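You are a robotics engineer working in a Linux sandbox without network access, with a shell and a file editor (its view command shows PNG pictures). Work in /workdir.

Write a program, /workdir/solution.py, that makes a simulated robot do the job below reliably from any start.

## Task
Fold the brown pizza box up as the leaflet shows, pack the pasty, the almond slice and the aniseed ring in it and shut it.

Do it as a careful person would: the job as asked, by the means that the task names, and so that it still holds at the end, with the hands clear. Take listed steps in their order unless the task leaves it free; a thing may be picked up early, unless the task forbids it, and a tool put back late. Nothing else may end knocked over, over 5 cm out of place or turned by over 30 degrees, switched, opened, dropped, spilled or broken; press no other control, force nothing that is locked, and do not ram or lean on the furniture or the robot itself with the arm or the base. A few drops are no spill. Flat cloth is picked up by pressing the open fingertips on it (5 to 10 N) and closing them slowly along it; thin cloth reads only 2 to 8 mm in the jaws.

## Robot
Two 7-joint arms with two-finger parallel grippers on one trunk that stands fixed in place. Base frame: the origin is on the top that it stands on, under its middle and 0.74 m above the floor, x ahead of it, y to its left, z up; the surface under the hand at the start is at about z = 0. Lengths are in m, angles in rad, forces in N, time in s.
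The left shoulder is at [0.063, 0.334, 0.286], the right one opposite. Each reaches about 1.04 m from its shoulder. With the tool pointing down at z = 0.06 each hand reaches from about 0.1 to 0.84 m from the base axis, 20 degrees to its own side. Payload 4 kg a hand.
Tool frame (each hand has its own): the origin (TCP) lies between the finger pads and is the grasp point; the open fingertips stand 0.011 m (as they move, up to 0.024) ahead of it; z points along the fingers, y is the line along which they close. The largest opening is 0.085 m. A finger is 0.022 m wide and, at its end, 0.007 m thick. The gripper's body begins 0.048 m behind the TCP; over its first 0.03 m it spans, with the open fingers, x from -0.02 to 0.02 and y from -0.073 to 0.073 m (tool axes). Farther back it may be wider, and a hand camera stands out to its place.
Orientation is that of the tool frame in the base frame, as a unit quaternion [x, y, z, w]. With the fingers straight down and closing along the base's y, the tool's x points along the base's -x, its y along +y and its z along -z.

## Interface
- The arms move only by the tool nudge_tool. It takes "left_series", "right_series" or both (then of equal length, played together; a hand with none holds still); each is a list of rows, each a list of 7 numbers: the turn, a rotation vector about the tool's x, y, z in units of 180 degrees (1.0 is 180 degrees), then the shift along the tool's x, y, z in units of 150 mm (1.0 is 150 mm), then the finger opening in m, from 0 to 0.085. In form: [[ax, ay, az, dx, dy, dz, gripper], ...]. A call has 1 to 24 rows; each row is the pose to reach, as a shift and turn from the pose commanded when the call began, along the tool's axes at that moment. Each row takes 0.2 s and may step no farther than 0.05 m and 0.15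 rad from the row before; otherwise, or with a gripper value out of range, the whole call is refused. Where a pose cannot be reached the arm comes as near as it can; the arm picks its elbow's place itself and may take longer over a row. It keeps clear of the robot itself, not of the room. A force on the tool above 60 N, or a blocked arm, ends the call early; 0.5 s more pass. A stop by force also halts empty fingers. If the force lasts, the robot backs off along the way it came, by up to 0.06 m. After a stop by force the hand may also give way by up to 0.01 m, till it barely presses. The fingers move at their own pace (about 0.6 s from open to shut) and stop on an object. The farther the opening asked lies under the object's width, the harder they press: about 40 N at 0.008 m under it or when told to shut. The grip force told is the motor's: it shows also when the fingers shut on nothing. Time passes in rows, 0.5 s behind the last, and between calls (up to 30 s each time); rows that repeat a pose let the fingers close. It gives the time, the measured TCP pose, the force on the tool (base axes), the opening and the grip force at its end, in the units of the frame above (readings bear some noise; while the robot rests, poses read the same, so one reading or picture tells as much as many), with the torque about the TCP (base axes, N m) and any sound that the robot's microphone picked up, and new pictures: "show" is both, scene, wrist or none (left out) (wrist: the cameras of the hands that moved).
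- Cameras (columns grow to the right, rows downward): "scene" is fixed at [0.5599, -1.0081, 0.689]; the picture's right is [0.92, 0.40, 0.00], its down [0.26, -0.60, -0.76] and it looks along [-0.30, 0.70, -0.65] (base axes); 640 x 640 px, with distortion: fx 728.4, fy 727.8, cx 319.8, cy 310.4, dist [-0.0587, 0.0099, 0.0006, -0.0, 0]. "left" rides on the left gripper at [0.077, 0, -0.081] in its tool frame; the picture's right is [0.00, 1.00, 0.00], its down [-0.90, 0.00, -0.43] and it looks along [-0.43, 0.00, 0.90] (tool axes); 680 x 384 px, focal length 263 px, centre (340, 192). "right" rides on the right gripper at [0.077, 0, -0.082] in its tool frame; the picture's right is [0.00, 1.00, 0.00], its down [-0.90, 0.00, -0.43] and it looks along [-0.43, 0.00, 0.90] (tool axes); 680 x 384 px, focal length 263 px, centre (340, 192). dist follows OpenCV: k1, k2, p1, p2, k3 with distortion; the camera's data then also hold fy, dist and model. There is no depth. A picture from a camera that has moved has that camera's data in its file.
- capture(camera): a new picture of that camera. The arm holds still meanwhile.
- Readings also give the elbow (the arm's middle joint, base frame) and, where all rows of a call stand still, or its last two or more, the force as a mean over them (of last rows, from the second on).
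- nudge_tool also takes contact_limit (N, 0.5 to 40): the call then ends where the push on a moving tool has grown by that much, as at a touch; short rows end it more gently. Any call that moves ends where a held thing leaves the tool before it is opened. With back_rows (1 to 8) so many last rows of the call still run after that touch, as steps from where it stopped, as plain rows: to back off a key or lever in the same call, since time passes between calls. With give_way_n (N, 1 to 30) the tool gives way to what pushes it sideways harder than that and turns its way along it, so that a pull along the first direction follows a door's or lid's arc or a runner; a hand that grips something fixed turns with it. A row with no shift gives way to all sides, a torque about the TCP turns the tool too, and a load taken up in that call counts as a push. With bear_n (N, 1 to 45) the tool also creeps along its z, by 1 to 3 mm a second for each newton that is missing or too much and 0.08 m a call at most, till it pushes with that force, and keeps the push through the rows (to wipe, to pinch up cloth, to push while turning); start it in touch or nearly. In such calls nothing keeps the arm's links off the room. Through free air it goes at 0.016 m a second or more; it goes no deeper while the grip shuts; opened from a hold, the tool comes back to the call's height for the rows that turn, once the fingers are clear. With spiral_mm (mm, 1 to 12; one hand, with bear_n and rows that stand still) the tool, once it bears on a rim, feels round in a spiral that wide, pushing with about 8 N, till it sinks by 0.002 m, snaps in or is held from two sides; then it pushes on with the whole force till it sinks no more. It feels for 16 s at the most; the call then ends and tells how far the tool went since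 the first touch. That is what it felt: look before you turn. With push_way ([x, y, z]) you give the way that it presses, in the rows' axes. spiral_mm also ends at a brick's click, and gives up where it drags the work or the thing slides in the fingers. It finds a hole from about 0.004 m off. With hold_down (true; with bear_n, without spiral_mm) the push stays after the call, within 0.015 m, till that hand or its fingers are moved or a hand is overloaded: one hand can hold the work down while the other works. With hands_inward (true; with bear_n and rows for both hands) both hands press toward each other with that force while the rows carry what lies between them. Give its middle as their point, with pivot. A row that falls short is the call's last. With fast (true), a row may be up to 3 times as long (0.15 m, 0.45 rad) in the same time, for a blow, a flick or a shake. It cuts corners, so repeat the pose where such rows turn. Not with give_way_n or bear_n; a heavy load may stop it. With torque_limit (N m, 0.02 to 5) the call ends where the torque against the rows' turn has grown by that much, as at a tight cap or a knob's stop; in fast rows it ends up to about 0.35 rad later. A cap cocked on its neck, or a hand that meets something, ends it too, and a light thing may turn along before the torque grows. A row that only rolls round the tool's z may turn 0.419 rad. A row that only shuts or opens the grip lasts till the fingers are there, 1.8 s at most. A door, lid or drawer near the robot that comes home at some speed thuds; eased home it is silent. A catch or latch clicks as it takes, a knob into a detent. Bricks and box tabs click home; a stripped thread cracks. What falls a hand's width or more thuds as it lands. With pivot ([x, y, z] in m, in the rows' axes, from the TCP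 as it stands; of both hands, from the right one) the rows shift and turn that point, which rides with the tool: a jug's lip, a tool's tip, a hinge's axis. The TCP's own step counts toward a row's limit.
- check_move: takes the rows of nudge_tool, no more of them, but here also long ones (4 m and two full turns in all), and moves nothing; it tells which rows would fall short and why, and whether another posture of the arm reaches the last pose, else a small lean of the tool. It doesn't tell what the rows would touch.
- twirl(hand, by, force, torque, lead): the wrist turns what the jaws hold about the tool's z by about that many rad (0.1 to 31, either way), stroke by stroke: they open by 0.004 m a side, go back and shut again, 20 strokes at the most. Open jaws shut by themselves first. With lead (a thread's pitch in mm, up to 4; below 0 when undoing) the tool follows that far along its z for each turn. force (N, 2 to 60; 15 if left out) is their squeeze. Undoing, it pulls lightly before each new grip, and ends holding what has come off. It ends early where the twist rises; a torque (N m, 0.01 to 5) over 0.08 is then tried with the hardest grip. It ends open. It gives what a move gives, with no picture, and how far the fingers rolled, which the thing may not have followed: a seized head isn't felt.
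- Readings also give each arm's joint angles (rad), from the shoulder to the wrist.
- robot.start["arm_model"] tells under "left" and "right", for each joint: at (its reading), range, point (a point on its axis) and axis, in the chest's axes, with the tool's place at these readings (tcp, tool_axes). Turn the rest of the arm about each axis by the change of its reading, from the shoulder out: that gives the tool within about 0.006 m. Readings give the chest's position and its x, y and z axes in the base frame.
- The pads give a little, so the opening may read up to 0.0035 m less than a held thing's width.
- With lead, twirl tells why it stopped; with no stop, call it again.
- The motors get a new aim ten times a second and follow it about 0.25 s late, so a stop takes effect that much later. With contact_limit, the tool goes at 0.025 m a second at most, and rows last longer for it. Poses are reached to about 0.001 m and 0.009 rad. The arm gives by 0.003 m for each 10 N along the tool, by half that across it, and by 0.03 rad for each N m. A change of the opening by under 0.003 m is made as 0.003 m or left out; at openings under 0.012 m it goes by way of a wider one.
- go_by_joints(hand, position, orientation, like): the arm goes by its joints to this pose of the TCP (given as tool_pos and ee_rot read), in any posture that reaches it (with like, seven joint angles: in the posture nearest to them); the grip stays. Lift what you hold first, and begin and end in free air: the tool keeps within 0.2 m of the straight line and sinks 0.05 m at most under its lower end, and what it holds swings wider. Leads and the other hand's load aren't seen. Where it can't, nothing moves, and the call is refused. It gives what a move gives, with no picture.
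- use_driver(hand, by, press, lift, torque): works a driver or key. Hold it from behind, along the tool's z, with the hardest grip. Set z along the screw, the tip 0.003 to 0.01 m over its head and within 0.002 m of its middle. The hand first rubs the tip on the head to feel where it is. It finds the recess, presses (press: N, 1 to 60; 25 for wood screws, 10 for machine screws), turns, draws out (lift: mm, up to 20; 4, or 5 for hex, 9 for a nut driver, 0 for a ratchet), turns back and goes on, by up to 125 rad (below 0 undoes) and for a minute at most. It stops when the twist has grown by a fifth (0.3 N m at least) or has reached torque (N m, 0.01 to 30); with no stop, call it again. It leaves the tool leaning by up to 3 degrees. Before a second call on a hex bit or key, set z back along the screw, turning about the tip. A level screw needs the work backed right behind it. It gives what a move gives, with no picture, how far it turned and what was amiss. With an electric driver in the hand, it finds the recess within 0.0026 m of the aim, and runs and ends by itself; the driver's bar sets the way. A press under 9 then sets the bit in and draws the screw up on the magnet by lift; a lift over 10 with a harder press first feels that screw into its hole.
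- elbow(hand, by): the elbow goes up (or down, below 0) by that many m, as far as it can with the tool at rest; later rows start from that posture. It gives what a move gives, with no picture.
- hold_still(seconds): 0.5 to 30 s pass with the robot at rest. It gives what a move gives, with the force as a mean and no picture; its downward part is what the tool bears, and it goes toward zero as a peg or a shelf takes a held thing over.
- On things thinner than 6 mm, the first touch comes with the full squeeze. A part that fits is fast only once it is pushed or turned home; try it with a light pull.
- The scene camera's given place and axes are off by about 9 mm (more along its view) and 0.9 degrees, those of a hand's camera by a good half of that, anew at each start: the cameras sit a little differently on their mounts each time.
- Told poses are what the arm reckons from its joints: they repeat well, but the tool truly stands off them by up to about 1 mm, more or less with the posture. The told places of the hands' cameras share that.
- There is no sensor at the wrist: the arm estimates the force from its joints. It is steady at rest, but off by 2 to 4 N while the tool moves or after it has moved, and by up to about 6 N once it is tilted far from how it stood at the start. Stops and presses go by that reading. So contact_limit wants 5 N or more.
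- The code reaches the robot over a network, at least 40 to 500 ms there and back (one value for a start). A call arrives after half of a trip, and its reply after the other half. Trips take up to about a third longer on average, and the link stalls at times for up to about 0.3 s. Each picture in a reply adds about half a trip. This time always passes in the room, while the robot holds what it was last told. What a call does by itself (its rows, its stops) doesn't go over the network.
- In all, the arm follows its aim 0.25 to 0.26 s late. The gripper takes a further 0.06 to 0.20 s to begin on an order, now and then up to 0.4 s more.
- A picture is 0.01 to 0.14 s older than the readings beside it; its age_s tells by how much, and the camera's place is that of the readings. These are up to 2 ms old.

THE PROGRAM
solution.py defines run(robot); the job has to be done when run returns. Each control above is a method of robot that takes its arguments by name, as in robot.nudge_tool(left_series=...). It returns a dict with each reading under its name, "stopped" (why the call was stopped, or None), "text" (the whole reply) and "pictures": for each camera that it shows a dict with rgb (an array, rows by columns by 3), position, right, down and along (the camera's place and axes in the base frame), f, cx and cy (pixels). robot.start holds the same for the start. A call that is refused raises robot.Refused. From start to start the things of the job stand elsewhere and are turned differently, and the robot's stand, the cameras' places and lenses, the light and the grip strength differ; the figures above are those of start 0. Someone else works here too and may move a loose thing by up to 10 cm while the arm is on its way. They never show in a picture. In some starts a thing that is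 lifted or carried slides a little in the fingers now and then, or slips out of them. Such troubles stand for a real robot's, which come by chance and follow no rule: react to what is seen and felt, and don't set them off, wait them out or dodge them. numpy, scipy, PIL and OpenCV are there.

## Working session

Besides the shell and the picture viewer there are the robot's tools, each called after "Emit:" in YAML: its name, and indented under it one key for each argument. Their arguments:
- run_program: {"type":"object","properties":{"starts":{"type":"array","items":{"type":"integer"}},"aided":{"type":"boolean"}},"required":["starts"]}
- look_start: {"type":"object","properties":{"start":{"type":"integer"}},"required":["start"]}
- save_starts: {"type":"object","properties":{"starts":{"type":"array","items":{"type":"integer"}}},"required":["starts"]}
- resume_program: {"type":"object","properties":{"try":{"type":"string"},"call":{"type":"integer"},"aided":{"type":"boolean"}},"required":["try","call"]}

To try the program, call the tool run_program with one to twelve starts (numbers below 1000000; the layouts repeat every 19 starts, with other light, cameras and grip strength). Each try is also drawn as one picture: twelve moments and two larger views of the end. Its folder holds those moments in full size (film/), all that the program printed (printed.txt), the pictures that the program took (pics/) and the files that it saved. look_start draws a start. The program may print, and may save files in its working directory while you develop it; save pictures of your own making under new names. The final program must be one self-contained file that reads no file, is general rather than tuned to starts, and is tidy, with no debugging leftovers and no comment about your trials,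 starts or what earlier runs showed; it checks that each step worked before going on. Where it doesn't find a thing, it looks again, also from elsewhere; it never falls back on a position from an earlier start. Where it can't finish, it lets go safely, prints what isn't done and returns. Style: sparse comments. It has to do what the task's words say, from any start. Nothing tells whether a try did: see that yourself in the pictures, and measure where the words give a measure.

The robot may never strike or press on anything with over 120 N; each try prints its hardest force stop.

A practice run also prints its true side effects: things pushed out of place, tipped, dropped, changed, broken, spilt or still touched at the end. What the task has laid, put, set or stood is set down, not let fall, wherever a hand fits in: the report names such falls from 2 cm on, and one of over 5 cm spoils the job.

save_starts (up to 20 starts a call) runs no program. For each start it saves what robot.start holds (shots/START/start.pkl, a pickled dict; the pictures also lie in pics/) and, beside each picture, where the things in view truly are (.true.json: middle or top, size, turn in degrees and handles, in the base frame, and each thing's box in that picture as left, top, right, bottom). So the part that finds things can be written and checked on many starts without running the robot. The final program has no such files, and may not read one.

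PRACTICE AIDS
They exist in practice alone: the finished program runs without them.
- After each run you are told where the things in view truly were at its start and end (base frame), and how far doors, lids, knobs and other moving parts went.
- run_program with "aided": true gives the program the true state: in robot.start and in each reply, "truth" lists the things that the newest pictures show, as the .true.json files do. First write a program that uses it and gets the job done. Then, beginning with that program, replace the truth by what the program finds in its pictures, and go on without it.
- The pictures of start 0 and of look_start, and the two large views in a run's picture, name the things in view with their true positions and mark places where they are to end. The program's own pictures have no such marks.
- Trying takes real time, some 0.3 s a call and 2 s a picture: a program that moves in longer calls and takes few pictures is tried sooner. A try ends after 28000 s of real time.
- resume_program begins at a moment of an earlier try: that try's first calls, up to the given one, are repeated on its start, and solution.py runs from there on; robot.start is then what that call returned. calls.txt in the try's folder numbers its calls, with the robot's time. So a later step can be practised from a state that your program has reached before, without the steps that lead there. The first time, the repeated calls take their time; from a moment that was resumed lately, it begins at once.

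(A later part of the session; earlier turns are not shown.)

```bash
cd /workdir; ls src dev; wc src/*.py; cat src/10_base.py src/20_arm.py src/30_box.py
```

```text
dev:
an1.py
an2.py
an3.py
an4.py
an5.py
armdata.py
build.sh
e1.py
e10.py
e11.py
e12.py
e13.py
e14.py
e15.py
e16.py
e17.py
e18.py
e19.py
e2.py
e20.py
e21.py
e22.py
e23.py
e24.py
e3.py
e4.py
e5.py
e6.py
e7.py
e8.py
e9.py
fitk.py
kin.py
lib0.py
maps.py
mk.sh
s1.py
sheet.py
trace.py
v0.py
v1.py
v2.py
vis.py
x1.py

src:
10_base.py
20_arm.py
30_box.py
40_moves.py
45_steps.py
50_plan.py
60_see.py
70_rig.py
80_job.py
   81   287  2125 src/10_base.py
  147   995  7561 src/20_arm.py
   91   459  3619 src/30_box.py
  246  1672 12102 src/40_moves.py
  104   679  4868 src/45_steps.py
  205  1135  9785 src/50_plan.py
  213  1347 11139 src/60_see.py
  116   570  5344 src/70_rig.py
  164   988  8959 src/80_job.py
 1367  8132 65502 total
"""Folds the pizza box, packs the three pastries into it and shuts it.

Lengths are in mm, angles in degrees (joints in rad), forces in N; poses are 4 x 4 matrices.
The box's frame lies on the table under the middle of its floor, with y toward the lid.
"""
import itertools
import re
from collections import namedtuple
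from functools import cache, partial

import cv2
import numpy as np
from scipy import ndimage, optimize, sparse, spatial
from scipy.spatial.transform import Rotation

X, Y, Z = np.eye(3)


class Failed(Exception):
    """A step could not be carried out."""


# ---------------------------------------------------------------- geometry

def cos(angle):
    return np.cos(np.radians(angle))


def sin(angle):
    return np.sin(np.radians(angle))


def ray(angle):
    return np.array([cos(angle), sin(angle)])


def norm(vectors):
    return np.linalg.norm(vectors, axis=-1)


def wrap(angle, half=180):
    return (angle + half) % (2 * half) - half


def turn(axis, angle):
    cross = np.cross(np.eye(3), axis)
    angle = np.asarray(angle)[..., None, None]
    return np.eye(3) + sin(angle) * cross + (1 - cos(angle)) * (cross @ cross)


def pose_of(position, axes):
    pose = np.zeros(np.broadcast_shapes(np.shape(position)[:-1], axes.shape[:-2]) + (4, 4))
    pose[..., :3, :3], pose[..., :3, 3], pose[..., 3, 3] = axes, position, 1
    return pose


def on_table(place):
    """The pose of a place (x, y, yaw)."""
    place = np.asarray(place, float)
    return pose_of(place * [1, 1, 0], turn(Z, place[..., 2]))


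def carried(pose, points):
    return points @ np.swapaxes(pose[..., :3, :3], -1, -2) + pose[..., None, :3, 3]


def shifted(pose, by):
    return pose_of(pose[..., :3, 3] + by, pose[..., :3, :3])


def down(camera_side, tilt=0, toward=0):
    """Tool axes with the fingers down, the wrist tilted toward a heading."""
    upright = turn(Z, camera_side) @ np.diag([1.0, -1.0, -1.0])
    return turn([-sin(toward), cos(toward), 0], tilt) @ upright


def tip_length(gap):
    """How far the fingertips stand ahead of the TCP."""
    return np.sqrt(57.5 ** 2 - (gap / 2 - 5.5) ** 2) - 33


# ---------------------------------------------------------------- arms

UPPER_ARM, FOREARM, HAND = 420.8, 314.3, 309.5
JOINT_SIGNS = {'left': (-1, 1, 1, 1, 1, 1, 1), 'right': (1, 1, -1, 1, -1, 1, -1)}
JOINT_GIVE = np.array([0.8, 1, 1.2, 0.8, 2, 2.8, 2]) / 1000  # rad for each N m


class Arm:
    """One arm's kinematics and what it was last told."""

    def __init__(self, name, start):
        points = (np.array(start['arm_model'][name]['point']) + start['chest position']) * 1000
        self.name = name
        self.shoulder = np.array([*points[0, :2], points[1, 2]])
        self.signs = np.array(JOINT_SIGNS[name])
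        self.read(start)
        self.aim, self.gap = self.pose, min(self.opening, 85)
        heading = np.degrees(np.arctan2(*(self.pose[:2, 3] - self.shoulder[:2])[::-1]))
        self.rest = self.posture(pose_of((*self.shoulder[:2] + 330 * ray(heading), 370), down(heading)))[0]

    def read(self, reply):
        axes = Rotation.from_quat(reply[self.name + '_ee_rot']).as_matrix()
        self.pose = pose_of(np.array(reply[self.name + '_tool_pos']) * 1000, axes)
        self.joints = self.signs * reply[self.name + '_joint angles']
        self.force = np.array(reply[self.name + '_ft_force'])
        self.opening = reply[self.name + '_finger_gap'] * 1000
        self.squeeze = reply[self.name + '_finger_force']

    def links(self, joints):
        """Elbow, wrist, tool pose and joint axes."""
        frames, frame = [], np.eye(3)
        for i in range(7):
            frame = frame @ turn((Z, Y)[i % 2], np.degrees(joints[..., i]))
            frames.append(frame)
        elbow = self.shoulder + UPPER_ARM * frames[1][..., 2]
        wrist = elbow + FOREARM * frames[3][..., 2]
        tool = pose_of(wrist + HAND * frame[..., 2], frame * [-1, -1, 1])
        return elbow, wrist, tool, [f[..., 2 - i % 2] for i, f in enumerate(frames)]

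    def posture(self, pose, like=None):
        """Elbow-up joints for a pose, and the room that they leave."""
        wrist = pose[..., :3, 3] - HAND * pose[..., :3, 2] - self.shoulder
        span = norm(wrist)
        heading = np.arctan2(wrist[..., 1], wrist[..., 0])
        bend = np.arccos(np.clip((span ** 2 - UPPER_ARM ** 2 - FOREARM ** 2)
                                 / (2 * UPPER_ARM * FOREARM), -1, 1))
        lift = (np.arctan2(norm(wrist[..., :2]), wrist[..., 2])
                - np.arctan2(FOREARM * np.sin(bend), UPPER_ARM + FOREARM * np.cos(bend)))
        forearm = turn(Z, np.degrees(heading)) @ turn(Y, np.degrees(lift + bend))
        rest = np.swapaxes(forearm, -1, -2) @ (pose[..., :3, :3] * [-1, -1, 1])
        swing = wrap(np.arctan2(rest[..., 1, 2], rest[..., 0, 2]), np.pi / 2)
        twist = np.arctan2(rest[..., 1, 0] - rest[..., 0, 1], rest[..., 0, 0] + rest[..., 1, 1])
        if like is None:
            flip = abs(wrap(twist - swing, np.pi)) > np.pi - abs(swing)
            swing = wrap(swing + np.pi * flip, np.pi)
            roll = wrap(twist - swing, np.pi)
        else:
            swing = like[..., 4] + wrap(swing - like[..., 4], np.pi / 2)
            roll = like[..., 6] + wrap(twist - swing - like[..., 6], np.pi)
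        nod = np.arctan2(rest[..., 0, 2] * np.cos(swing) + rest[..., 1, 2] * np.sin(swing),
                         rest[..., 2, 2])
        joints = np.stack([heading, lift, 0 * lift, bend, swing, nod, roll], -1)
        return joints, joint_room(joints)

    def jacobian(self, joints):
        """The tool's pose and its motion by joint, in m and rad."""
        elbow, wrist, tool, axes = self.links(joints)
        levers = (tool[:3, 3] - [self.shoulder, self.shoulder, elbow, elbow, wrist, wrist, wrist]) / 1000
        return tool, np.hstack([np.cross(axes, levers), axes]).T

    def follow(self, joints, poses):
        """The joints that the arm takes on its way through some poses."""
        passed = []
        for pose in poses:
            for _ in range(30):
                tool, jacobian = self.jacobian(joints)
                miss = np.r_[(pose - tool)[:3, 3] / 1000,
                             Rotation.from_matrix(pose[:3, :3] @ tool[:3, :3].T).as_rotvec()]
                change = jacobian.T @ np.linalg.solve(jacobian @ jacobian.T + 1e-4 * np.eye(6), miss)
                joints = joints + change / max(1, norm(change) / 0.1)
                if norm(change) < 0.03:
                    break
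            passed.append(joints)
        return np.array(passed)

    def loaded(self, pose, force, at):
        """The pose to ask for so that the springy arm stands at pose and pushes at a point."""
        jacobian, along = self.jacobian(self.joints)[1], pose[:3, 2]
        wrench = np.r_[force, np.cross(at - pose[:3, 3], force) / 1000]
        give = jacobian @ (JOINT_GIVE * (jacobian.T @ wrench))
        flange = 0.004 * (wrench[3:] + np.cross(0.14 * along, force))
        shift = 1000 * give[:3] + 0.28 * along * (along @ force) + np.cross(flange, 140 * along)
        twist = Rotation.from_rotvec(give[3:] + 0.0116 * wrench[3:] + flange)
        return pose_of(pose[:3, 3] + shift, twist.as_matrix() @ pose[:3, :3])

    def balls(self, joints, gap):
        """Centres and radii of balls that cover the arm and its hand."""
        elbow, wrist, tool, _ = self.links(joints)
        centres, radii = hand_balls(tool, gap)
        limbs = ([elbow + (wrist - elbow) * part for part in (0, 0.2, 0.4, 0.6, 0.8)]
                 + [elbow + (self.shoulder - elbow) * part for part in (0.15, 0.3, 0.45, 0.6)])
        return (np.concatenate([centres, np.stack(limbs, -2)], -2),
                np.r_[radii, 68, 52, 46, 42, 48, 56, 52, 50, 50])


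def joint_room(joints):
    """Roughly how many mm the tool can go before a joint reaches its end."""
    ends = np.array([2.95, 2.1, 2.95, 2.52, 2.95, 1.97, 2.95])
    room = ((ends - abs(joints)) * [150, 300, 150, 310, 150, 200, 150]).min(-1)
    return np.minimum(room, 90 * (joints[..., 3] * abs(joints[..., 3]) - 0.07))


def hand_balls(tool, gap):
    balls = [(0, 0, 68, 20), (0, 0, 104, 40), (-36, 0, 101, 25), (81, 0, 98, 22),
             (0, 0, 150, 42), (0, 0, 200, 40), (0, 0, 255, 44), (0, 0, HAND, 56)]
    for s in (-1, 1):
        balls += [(0, s * gap / 2, 12 - tip_length(gap), 12), (0, s * gap / 2, 8, 13),
                  (0, s * (16 + 0.45 * gap), 30, 15), (0, s * (32 + 0.25 * gap), 47, 16),
                  (0, s * (42 + 0.12 * gap), 68, 21), (50, s * 22, 150, 30)]
    balls = np.array(balls)
    return carried(tool, balls[:, :3] * [1, 1, -1]), balls[:, 3]


Solid = namedtuple('Solid', 'pose half radius', defaults=[0])
ROBOT_BODY = [
    *(Solid(pose_of((60, y, 150), np.eye(3)), (0, 0, 150), 54) for y in (-330, 330)),
    *(Solid(pose_of((60, y, 286), np.eye(3)), (0, 0, 0), 70) for y in (-330, 330)),
    Solid(pose_of((0, 0, 25), np.eye(3)), (0, 0, 25), 49),
    Solid(pose_of((-25, 0, 80), np.eye(3)), (92, 30, 22)),
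    Solid(pose_of((-90, 0, 430), turn(Y, -14.5)), (0, 0, 360), 20)]


def clearance(centres, radii, solids):
    """The least distance between balls and rounded boxes."""
    least = np.full(centres.shape[:-2], np.inf)
    for solid in solids:
        outside = abs((centres - solid.pose[:3, 3]) @ solid.pose[:3, :3]) - solid.half
        distance = norm(np.maximum(outside, 0)) + np.minimum(outside.max(-1), 0)
        least = np.minimum(least, (distance - solid.radius - radii).min(-1))
    return least


def apart(balls, others):
    distance = norm(balls[0][..., :, None, :] - others[0][..., None, :, :])
    return (distance - balls[1][:, None] - others[1]).min((-1, -2))


# ---------------------------------------------------------------- the things

CARD = 2.8
HALF_WIDTH, HALF_DEPTH, WALL, RIM, LID, FLAP = 86.5, 91.5, 38.2, 6.8, 173.0, 29.0
Panel = namedtuple('Panel', 'parent hinge outward outline')


def cut_panels():
    """The flat blank: each panel's parent, a point of its crease, its way out and its outline."""
    def mirrored(*half):
        return np.array([*half, *((-x, y) for x, y in half[::-1])], float)

    panels = {
        'floor': Panel(None, None, None, mirrored((86.5, -91.5), (86.5, 91.5))),
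        'front wall': Panel('floor', -91.5 * Y, -Y, mirrored((86.5, -129.7), (86.5, -91.5))),
        'rim': Panel('front wall', -129.7 * Y, -Y, mirrored((83, -136.5), (83, -129.7))),
        'inner wall': Panel('rim', -136.5 * Y, -Y, mirrored((83, -173), (83, -136.5))),
        'back wall': Panel('floor', 91.5 * Y, Y, mirrored((86.5, 91.5), (86.5, 129.7))),
        'lid': Panel('back wall', 129.7 * Y, Y, mirrored((82, 129.7), (82, 302.7))),
        'flap': Panel('lid', 302.7 * Y, Y, mirrored((77, 302.7), (65, 332)))}
    for s, side in ((1, 'right'), (-1, 'left')):
        def outline(*points):
            return (np.array(points, float) * [s, 1])[::s]

        panels[side + ' side'] = Panel('floor', s * 86.5 * X, s * X, outline(
            (86.5, -88.2), (123.5, -88.2), (123.5, 88.2), (86.5, 88.2)))
        panels[side + ' front ear'] = Panel(side + ' side', -88.2 * Y, -Y, outline(
            (89, -136), (112, -136), (122, -118), (122, -88.2), (89, -88.2)))
        panels[side + ' back ear'] = Panel(side + ' side', 88.2 * Y, Y, outline(
            (89, 88.2), (122, 88.2), (122, 113), (112, 132), (89, 132)))
        panels[side + ' wing'] = Panel('lid', s * 82 * X, s * X, outline(
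            (82, 136), (111, 168), (111, 284), (82, 296)))
    return panels


PANELS = cut_panels()


def panel_poses(folds):
    poses = {'floor': np.eye(4)}
    for name, panel in list(PANELS.items())[1:]:
        axes = turn(np.cross(panel.outward, Z), folds.get(name, 0))
        hinge = panel.hinge + CARD / 2 * Z
        poses[name] = poses[panel.parent] @ pose_of(hinge - axes @ hinge, axes)
    return poses


def prism(outline, height):
    return np.array([(x, y, z) for z in (0, height) for x, y in outline])


def box_corners(folds):
    """The corners of each panel in the box's frame."""
    return {name: carried(pose, prism(PANELS[name].outline, CARD))
            for name, pose in panel_poses(folds).items()}


def box_solids(folds):
    solids = []
    for name, pose in panel_poses(folds).items():
        corners = prism(PANELS[name].outline, CARD)
        low, high = corners.min(0), corners.max(0)
        solids.append(Solid(pose @ pose_of((low + high) / 2, np.eye(3)), (high - low) / 2))
    return solids


def box_edges(folds):
    """Points along the edges of all panels."""
    points = []
    for corners in box_corners(folds).values():
        ring = corners[len(corners) // 2:]
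        for a, b in zip(ring, np.roll(ring, 1, 0)):
            points += list(np.linspace(a, b, int(norm(b - a) / 25) + 1, endpoint=False))
    return np.array(points)


def solid_corners(solid):
    return carried(solid.pose, np.array(list(itertools.product((-1, 1), repeat=3))) * solid.half)


def board_solid(place):
    """The board with what lies on it."""
    return Solid(shifted(on_table(place), 17 * Z), (57.5, 130, 17))


def leaflet_solid(place):
    """The leaning leaflet and the space behind it."""
    face = on_table(place) @ pose_of((0, -96, 0), turn(X, -27))
    return Solid(face @ pose_of((0, 100, 148), np.eye(3)), (210, 100, 150))
```

```bash
cd /workdir; cat src/40_moves.py src/45_steps.py
```

```text
# ---------------------------------------------------------------- moves, in the box's frame

Way = namedtuple('Way', 'pose gap force at pause')
Move = namedtuple('Move', 'ways merit')
EASY = 24


def touch(at, axes, gap=0, spot=(0, 0), force=(0, 0, 0), pause=0):
    """A waypoint: a spot of the fingertips is at a point and pushes there with a force."""
    at = np.array(at, float)
    pose = pose_of(at - axes @ [*spot, tip_length(gap)], axes)
    return Way(pose, gap, np.array(force, float), at, pause)


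def moved(way, frame):
    return way._replace(pose=frame @ way.pose, force=frame[:3, :3] @ way.force,
                        at=carried(frame, way.at[None])[0])


def corner(axes, toward, thickness=7):
    """The spot of the shut fingers that stands out farthest in a direction."""
    return np.sign(np.round(toward @ axes[:, :2], 3)) * [11, thickness]


def pad(axes, side, distance):
    """The lowest spot of a fingertip at a distance from the hand's middle."""
    return corner(axes, -Z)[0], np.sign(side @ axes[:, 1]) * distance


def hold(at, axes, force):
    spot = corner(axes, -Z)
    return ([touch((*at, z), axes, 0, spot) for z in (65, 9)]
            + [touch((*at, 2.5), axes, 0, spot, part * force) for part in (0, 0.3, 0.65, 1)])


def holds(middle, spread, force):
    return [Move(hold(middle + spread * ray(toward), down(toward + roll, tilt, toward), force), EASY)
            for toward in range(0, 360, 30) for tilt in (20, 38) for roll in (180, 0, 90, -90)]


def crease(name, width, along, roll, lean, top, last_push, pause):
    """Lifts a panel by its edge and bends it past upright, since it springs back."""
    outward = PANELS[name].outward
    heading = np.degrees(np.arctan2(outward[1], outward[0]))
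    hinge = PANELS[name].hinge + along * abs(np.cross(Z, outward))

    def finger(where, force=(0, 0), tilt=5, pause=0):
        axes = down(heading + roll, tilt, heading) @ turn(Y, lean)
        return touch(hinge + where[0] * outward + where[1] * Z, axes, 60, pad(axes, outward, 30),
                     force[0] * outward + force[1] * Z, pause)

    def lifting(angle, pause=0):
        force = -15 * ray(angle) + min(210 / width, 0.45 * angle) * ray(angle + 90)
        return finger(width * ray(angle) + (0, 0.3), force, pause=pause)

    def pushing(angle):
        return finger((width * cos(angle) + 1.4 * sin(angle), max(0.5, width * (sin(angle) - 0.25))),
                      (-7.5, 0))

    def bending(angle, push, pause=0):
        return finger((width - 8) * ray(angle) + 1.4 * ray(angle - 90) + (0, 1.4),
                      push * ray(angle + 90), 0, pause)

    return [finger((width + 10, 65)), finger((width + 8, 8)), finger((width + 7, 0), (0, -2)),
            finger((width + 1, 0), (0, -2)), finger((width, 0), (-7, -2)), finger((width, 0), (-15, -1)),
            *map(lifting, (4, 10, 18, 28, 40)), lifting(50, 1),
            finger((width, 21)), finger((width + 9, 10)), finger((width + 7, 0.5)),
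            *map(pushing, (15, 30, 44, 56, 70, 85)),
            *(bending(angle, 8.5) for angle in range(95, top - 10, 13)),
            bending(top - 6, (8.5 + last_push) / 2), bending(top, last_push, pause),
            bending(top - 15, 4), bending(min(110, top - 20), 2), finger((20, 28), tilt=0),
            finger((20, 65), tilt=0)]


def creases(name, width, spots, *bend):
    return [Move(crease(name, width, along, roll, lean, *bend), EASY - 0.7 * abs(lean))
            for lean in (0, 12, -12, 24, -24) for along in spots for roll in (90, -90)]


def tuck_ear(side, end, axes):
    """The shut fingers swing an ear of an upright side inward."""
    fingers = np.array([(x, y, -z) for z in range(0, 36, 5) for x in (-11, 11)
                        for y in np.array([-1, 1]) * min(12, 7 + z / 2)]) @ axes.T
    height = 10 - fingers[:, 2].min()
    fingers = fingers[fingers[:, 2] + height < 36]

    def swung(angle, outside=0, above=0, pause=0):
        along = np.array([-side * sin(angle), end * cos(angle), 0])
        ahead = np.array([-side * cos(angle), -end * sin(angle), 0])
        at = (side * (HALF_WIDTH + outside), end * 88.2, height + above)
        return touch(at + 30 * along - (1.4 + (fingers @ ahead).max()) * ahead, axes, pause=pause)

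    return [swung(0, 36, 50), swung(0, 36), *map(swung, range(0, 150, 21)), swung(150, pause=5),
            swung(110), swung(80), swung(70, 0, 50)]


def ear_tucks(side, end):
    leans = [(0, 0)] + [(tilt, toward) for tilt in (12, 25) for toward in range(0, 360, 45)]
    return [Move(tuck_ear(side, end, down(roll, tilt, toward)), EASY - 0.3 * tilt)
            for tilt, toward in leans for roll in (90, -90, 0, 180)]


def front_point(wall, roll, length):
    """A point on the outside of the inner wall, as distance to the front and height."""
    rim = min(max(roll / 2, roll - 11), np.interp(roll, [150, 180], [97, 90]))
    return ((HALF_DEPTH, 1.4) + WALL * ray(wall) + RIM * ray(wall + rim)
            + length * ray(wall + roll) + 1.4 * ray(wall + roll - 90))


def roll_front(along, camera_side, lean):
    """Raises the front wall and rolls the inner wall over the ears, down to its slots."""
    def finger(where, distance, gap, tilt, force=(0, 0), pause=0):
        axes = down(camera_side, tilt, -90) @ turn(Y, lean)
        return touch((along, -where[0], where[1]), axes, gap, pad(axes, Y, distance),
                     (0, -force[0], force[1]), pause)

    def outer(where, force=(0, 0)):
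        return finger(where, -22.5, 45, 5, force)

    def lifting(wall, roll, push, lift):
        return outer(front_point(wall, roll, 36) + (0, 0.2), lift * ray(wall + 90) - push * ray(wall))

    def knuckle(where, gap=0, force=(0, 0)):
        return finger(where, gap / 2 + 7, gap, 15, force)

    def bending(roll, gap=0):
        where = front_point(92, roll, np.interp(roll, [20, 70], [22, 29]))
        return knuckle(where, gap, 6 * ray(182 + roll))

    def pinching(roll, outer_pad=93):
        where, tilt = front_point(90, roll, 23.5), np.interp(roll, [110, 180], [15, 0])
        gap = (outer_pad - where[0]) / cos(tilt)
        return finger(where, gap / 2, gap, tilt, (0, -8 * sin(roll)))

    def astride(height, gap, pause=0):
        return finger((93, height), -gap / 2, gap, 0, pause=pause)

    return [outer((181, 65)), outer((180, 8)), outer((179, 0), (0, -2)), outer((174, 0), (0, -2)),
            outer((172.5, 0), (-5, -2)), outer((172.5, 0), (-9, -1)),
            lifting(2, 3, 9, 0.3), lifting(6, 9, 9, 1),
            *(lifting(wall, 19, 9, 1.5) for wall in (11, 19, 28, 38, 48, 58, 66)),
            lifting(52, 10, 5, 0.7), lifting(36, 2, 0, 0), outer((170, 48)), outer((185, 70)),
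            knuckle((182, 66)), knuckle((178, 30)),
            *(knuckle(front_point(wall, roll, 36.5) + (2, -15), 0, 2.5 * ray(wall + 90))
              for wall, roll in ((32, 2), (44, 5), (56, 8), (68, 10), (80, 10), (90, 12))),
            *map(bending, (22, 34, 46, 58)), *(bending(70, gap) for gap in range(0, 37, 4)),
            pinching(80, 100), pinching(90, 97), pinching(100, 94), *map(pinching, (110, 125, 140, 150)),
            astride(14, 24), astride(10, 26), astride(5, 27), astride(5, 22),
            astride(5, 20)._replace(gap=16), astride(5, 17, 2)._replace(gap=0),
            finger((87, 6), 0, 30, 0, pause=0.5), finger((87, 65), 0, 30, 0)]


def press_rim(axes):
    """Pushes the rolled wall down until its tabs click into the floor."""
    spot = corner(axes, -Z) / 2
    return [touch((0, -86.5, z), axes, 0, spot, -push * Z, pause) for z, push, pause in (
        (75, 0, 0), (46, 0, 0), (41, 5, 0.5), (41, 12, 0.3), (41, 20, 0.3), (41, 30, 1),
        (41, 15, 0), (41, 0, 0), (100, 0, 0))]


def lid_point(wall, lid, length, inward=0):
    """A point of the lid, at a length from its crease and some way toward its inner face."""
    return np.array([0, *((HALF_DEPTH, 1.4) + WALL * ray(wall) + length * ray(wall + lid)
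                          + inward * ray(wall + lid + 90))])


def prise_lid(along, camera_side, lean):
    """Lifts the flat lid by its edge, so that it stays far enough up for the fingers."""
    axes = down(camera_side, 5, 90) @ turn(Y, lean)

    def finger(y, z, force=(0, 0)):
        return touch((along, y, z), axes, 50, pad(axes, Y, 25), (0, *force))

    def lifting(wall, lid, push=7, pause=0):
        _, y, z = lid_point(wall, lid, LID + FLAP)
        return finger(y, z - 1.4, ray(wall + lid + 90) - push * ray(wall + lid))._replace(pause=pause)

    return [finger(344, 65), finger(342, 8), finger(340, 0, (0, -2)), finger(333, 0, (0, -2)),
            finger(332, 0, (-7, -1)),
            *(lifting(*folds) for folds in ((1, 1), (3, 3), (6, 6), (10, 12), (12, 20), (12, 28),
                                            (12, 34, 7, 2), (9, 25), (5, 18), (1, 13), (1, 12, 0))),
            finger(340, 45), finger(340, 110)]


def raise_lid(wall, lid, end, camera_side, lean, pause):
    """Stands the lid up by its end, then pushes the back wall upright from behind."""
    def tilted(tilt):
        return turn(X, -tilt) @ turn(Y, lean) @ down(camera_side)

    def lifting(wall, lid, push=0, beyond=0, above=0):
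        axes = tilted(np.interp(wall + lid, [30, 80], [20, 44]))
        at = lid_point(wall, lid, end, -1.4) + 22 * axes[:, 2] + (0, beyond, above)
        return touch(at, axes, 0, corner(axes, -Y, 12), (0, *-push * ray(wall + lid)))

    def behind(wall, lid, length, push=0, pause=0):
        axes = tilted(44)
        return touch(lid_point(wall, lid, length, -1.4), axes, 0, corner(axes, -Y),
                     (0, *push * ray(wall + 100)), pause)

    return [lifting(wall, lid, 0, 20, 50), lifting(wall, lid, 0, 20), lifting(wall, lid, 2),
            *(lifting(*folds) for folds in np.linspace((wall, lid, 3), (12, 62, 0), 8)[1:]),
            behind(8, 77, end - 25), behind(6, 79, 90), behind(8, 72, 25),
            behind(20, 66, 22, 3), behind(35, 58, 20, 5), behind(50, 52, 20, 5), behind(65, 48, 20, 5),
            behind(78, 46, 20, 5), behind(93, 44, 20, 6, pause),
            behind(70, 40, 20), behind(50, 35, 20), behind(30, 30, 20), behind(10, 35, 50),
            touch((0, 270, 150), tilted(25))]


def lay_back(wall, lid, axes):
    """Presses the raised lid down to the table again."""
    def pressing(part, length=178, above=1.4, pause=0):
        return touch(lid_point(wall * part, lid * part, length, above), axes, 0, corner(axes, Y),
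                     pause=pause)

    return [pressing(1, 240, 25), pressing(1, 178, 25), *map(pressing, (1, 0.8, 0.6, 0.4, 0.2)),
            pressing(0.1, pause=2), pressing(0.3), pressing(0.3, 178, 60)]


def carry_lid(side, wall, lid, camera_side, tilt):
    """One hand's half of bringing the lid forward with its wings pressed in."""
    def on_wing(wall, lid, wing, push=0, outside=0, above=0):
        axes = (turn(X, tilt + np.interp(wall + lid, [95, 122], [0, 30])) @ turn(Y, 16 * side)
                @ down(camera_side))
        at = lid_point(wall, lid, 141, 19 * sin(wing)) + (side * (83.4 + 19 * cos(wing) + outside), 0, above)
        return touch(at, axes, 0, corner(axes, -side * X), -side * push * X)

    return [on_wing(wall, lid, 55, 0, 30, 60), on_wing(wall, lid, 55, 0, 25),
            *(on_wing(wall, lid, *tuck) for tuck in ((55, 0), (70, 3), (85, 6), (93, 7))),
            *(on_wing(*folds, 93, 7) for folds in np.linspace((wall, lid), (58, 37), 4)[1:]),
            *(on_wing(*folds, 93, 7) for folds in ((67, 42), (76, 46), (83, 50), (90, 55), (90, 60))),
            on_wing(90, 60, 90, 4), on_wing(90, 60, 85, 0, 3), on_wing(90, 60, 85, 0, 25, 20)]


def press_lid(axes):
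    def pressing(lid, push=0, pause=0):
        return touch(lid_point(90, lid, 128, -1.4), axes, 0, corner(axes, -Z), -push * Z, pause)

    return [touch((0, -5, 165), axes), *map(pressing, (55, 65, 75, 82)), pressing(90, 2),
            pressing(90, 10, 7), pressing(90), pressing(80), touch((0, -30, 150), axes)]


def grip_wall(at, axes):
    spot = corner(axes, -Z)[0], 0
    return [touch((*at, 70), axes, 24, spot), touch((*at, 16), axes, 24, spot)]


# ---------------------------------------------------------------- the leaflet's steps

# One hand makes one of the moves, the other one of the helps. The box passes through the stages,
# and afterwards the sums of the named folds have to lie in the wanted ranges.
Step = namedtuple('Step', 'name moves helps stages wanted')
SIDES = {1: 'right', -1: 'left'}
HINGED_LID = ('back wall', 'lid')


def floor_holds(*force):
    return holds((0, 0), (25, 50), np.array(force, float))


def lid_holds():
    return holds((0, 215), (35, 40), -42 * Z)


def fold_side(side, folds):
    name = SIDES[side] + ' side'
    return Step('fold up the ' + name, creases(name, 36.5, (-20, 20, -50, 50), 153, 18, 7),
                floor_holds(7 * side, 0, -35), [folds | {name: 90}], {(name,): (80, 105)})


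def fold_ear(side, end, folds):
    name = SIDES[side] + (' back ear' if end > 0 else ' front ear')
    return Step('turn in the ' + name, ear_tucks(side, end), floor_holds(0, 0, -22),
                [folds | {name: 86}], {(name,): (55, 125)})


def fold_front(folds):
    moves = [Move(roll_front(0, camera_side, lean), EASY - abs(lean))
             for lean in (0, 10, -10, 18, -18) for camera_side in (0, 180)]
    stages = [folds | {'front wall': 60}, folds | {'front wall': 90, 'rim': 95, 'inner wall': 80}]
    return Step('roll in the front wall', moves, floor_holds(0, -3, -35), stages,
                {('front wall',): (75, 105), ('rim', 'inner wall'): (140, 200)})


def lock_front(folds):
    moves = [Move(press_rim(down(camera_side) @ turn(Y, lean)), EASY - abs(lean) / 2)
             for lean in (0, 15, -15, 30, -30) for camera_side in (0, 180)]
    return Step('click the tabs home', moves, floor_holds(0, 0, -15),
                [folds | {'front wall': 90, 'rim': 90, 'inner wall': 90}], {('front wall',): (80, 100)})


def loosen_lid(folds):
    moves = [Move(prise_lid(along, camera_side, lean), EASY - 0.7 * abs(lean))
             for lean in (0, 12, -12, 24, -24) for along in (0, 35, -35) for camera_side in (0, 180)]
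    return Step('lift the lid off the table', moves, floor_holds(0, 0, -25),
                [folds | {'lid': 45}, folds | {'back wall': 1, 'lid': 13}], {HINGED_LID: (7.5, 90)})


def fold_back_wall(folds):
    last = folds.get('flap', 0) > 45
    moves = [Move(raise_lid(folds['back wall'], folds['lid'], LID + (1.4 if last else FLAP),
                            camera_side, lean, 7 if last else 1), EASY - abs(lean) / 4)
             for lean in (0, 25, -25) for camera_side in (0, 180, 90)]
    stages = [folds | dict(zip(HINGED_LID, angles)) for angles in ((0, 30), (0, 60), (90, 45), (38, 35))]
    return Step('fold up the back wall', moves, floor_holds(0, 0, -25), stages,
                {('back wall',): (22, 90), HINGED_LID: (50, 110)})


def lay_lid_back(folds):
    moves = [Move(lay_back(folds['back wall'], folds['lid'], turn(X, -tilt) @ turn(Y, lean) @ down(roll)),
                  EASY) for tilt in (0, 20) for lean in (0, 25, -25) for roll in (0, 180, -90)]
    return Step('lay the lid back', moves, floor_holds(0, 0, -25),
                [folds, folds | {'back wall': 3, 'lid': 13}], {HINGED_LID: (0, 28)})


def fold_wing(side, folds):
    name = SIDES[side] + ' wing'
    return Step('crease the ' + name, creases(name, 28.5, (265, 228, 190), 100, 9, 0.5), lid_holds(),
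                [folds | {name: 53}], {(name,): (30, 110)})


def fold_flap(folds):
    return Step('fold in the flap', creases('flap', FLAP, (0, -35, 35), 160, 9, 6), lid_holds(),
                [folds | {'flap': 94}], {('flap',): (80, 120)})


def lower_lid(folds):
    moves, helps = ([Move(carry_lid(side, folds['back wall'], folds['lid'], camera_side, tilt), EASY)
                     for tilt in (-15, 0, -30, 15, -45, 28, -60) for camera_side in (0, 180)]
                    for side in SIDES)
    stages = [folds | {'back wall': 60, 'lid': 40},
              folds | {'back wall': 82, 'lid': 69, 'right wing': 87, 'left wing': 87}]
    return Step('lead the wings into the box', moves, helps, stages, {HINGED_LID: (132, 190)})


def shut_lid(folds):
    leans = [(0, 0)] + [(tilt, toward) for tilt in (18, 35) for toward in range(0, 181, 45)]
    moves = [Move(press_lid(down(roll, tilt, toward)), EASY - tilt / 10)
             for tilt, toward in leans for roll in (0, 90, 180, -90)]
    return Step('press the lid shut', moves, [], [folds | {'back wall': 90, 'lid': 91}],
                {HINGED_LID: (177, 190)})


# The steps within a list may be taken in any order.
FOLDING = [[partial(fold_side, side) for side in SIDES],
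           [partial(fold_ear, side, end) for end in (1, -1) for side in SIDES],
           [fold_front], [lock_front], [loosen_lid], [fold_back_wall], [lay_lid_back],
           [partial(fold_wing, side) for side in SIDES] + [fold_flap], [fold_back_wall]]
SHUTTING = [[lower_lid], [shut_lid]]
```

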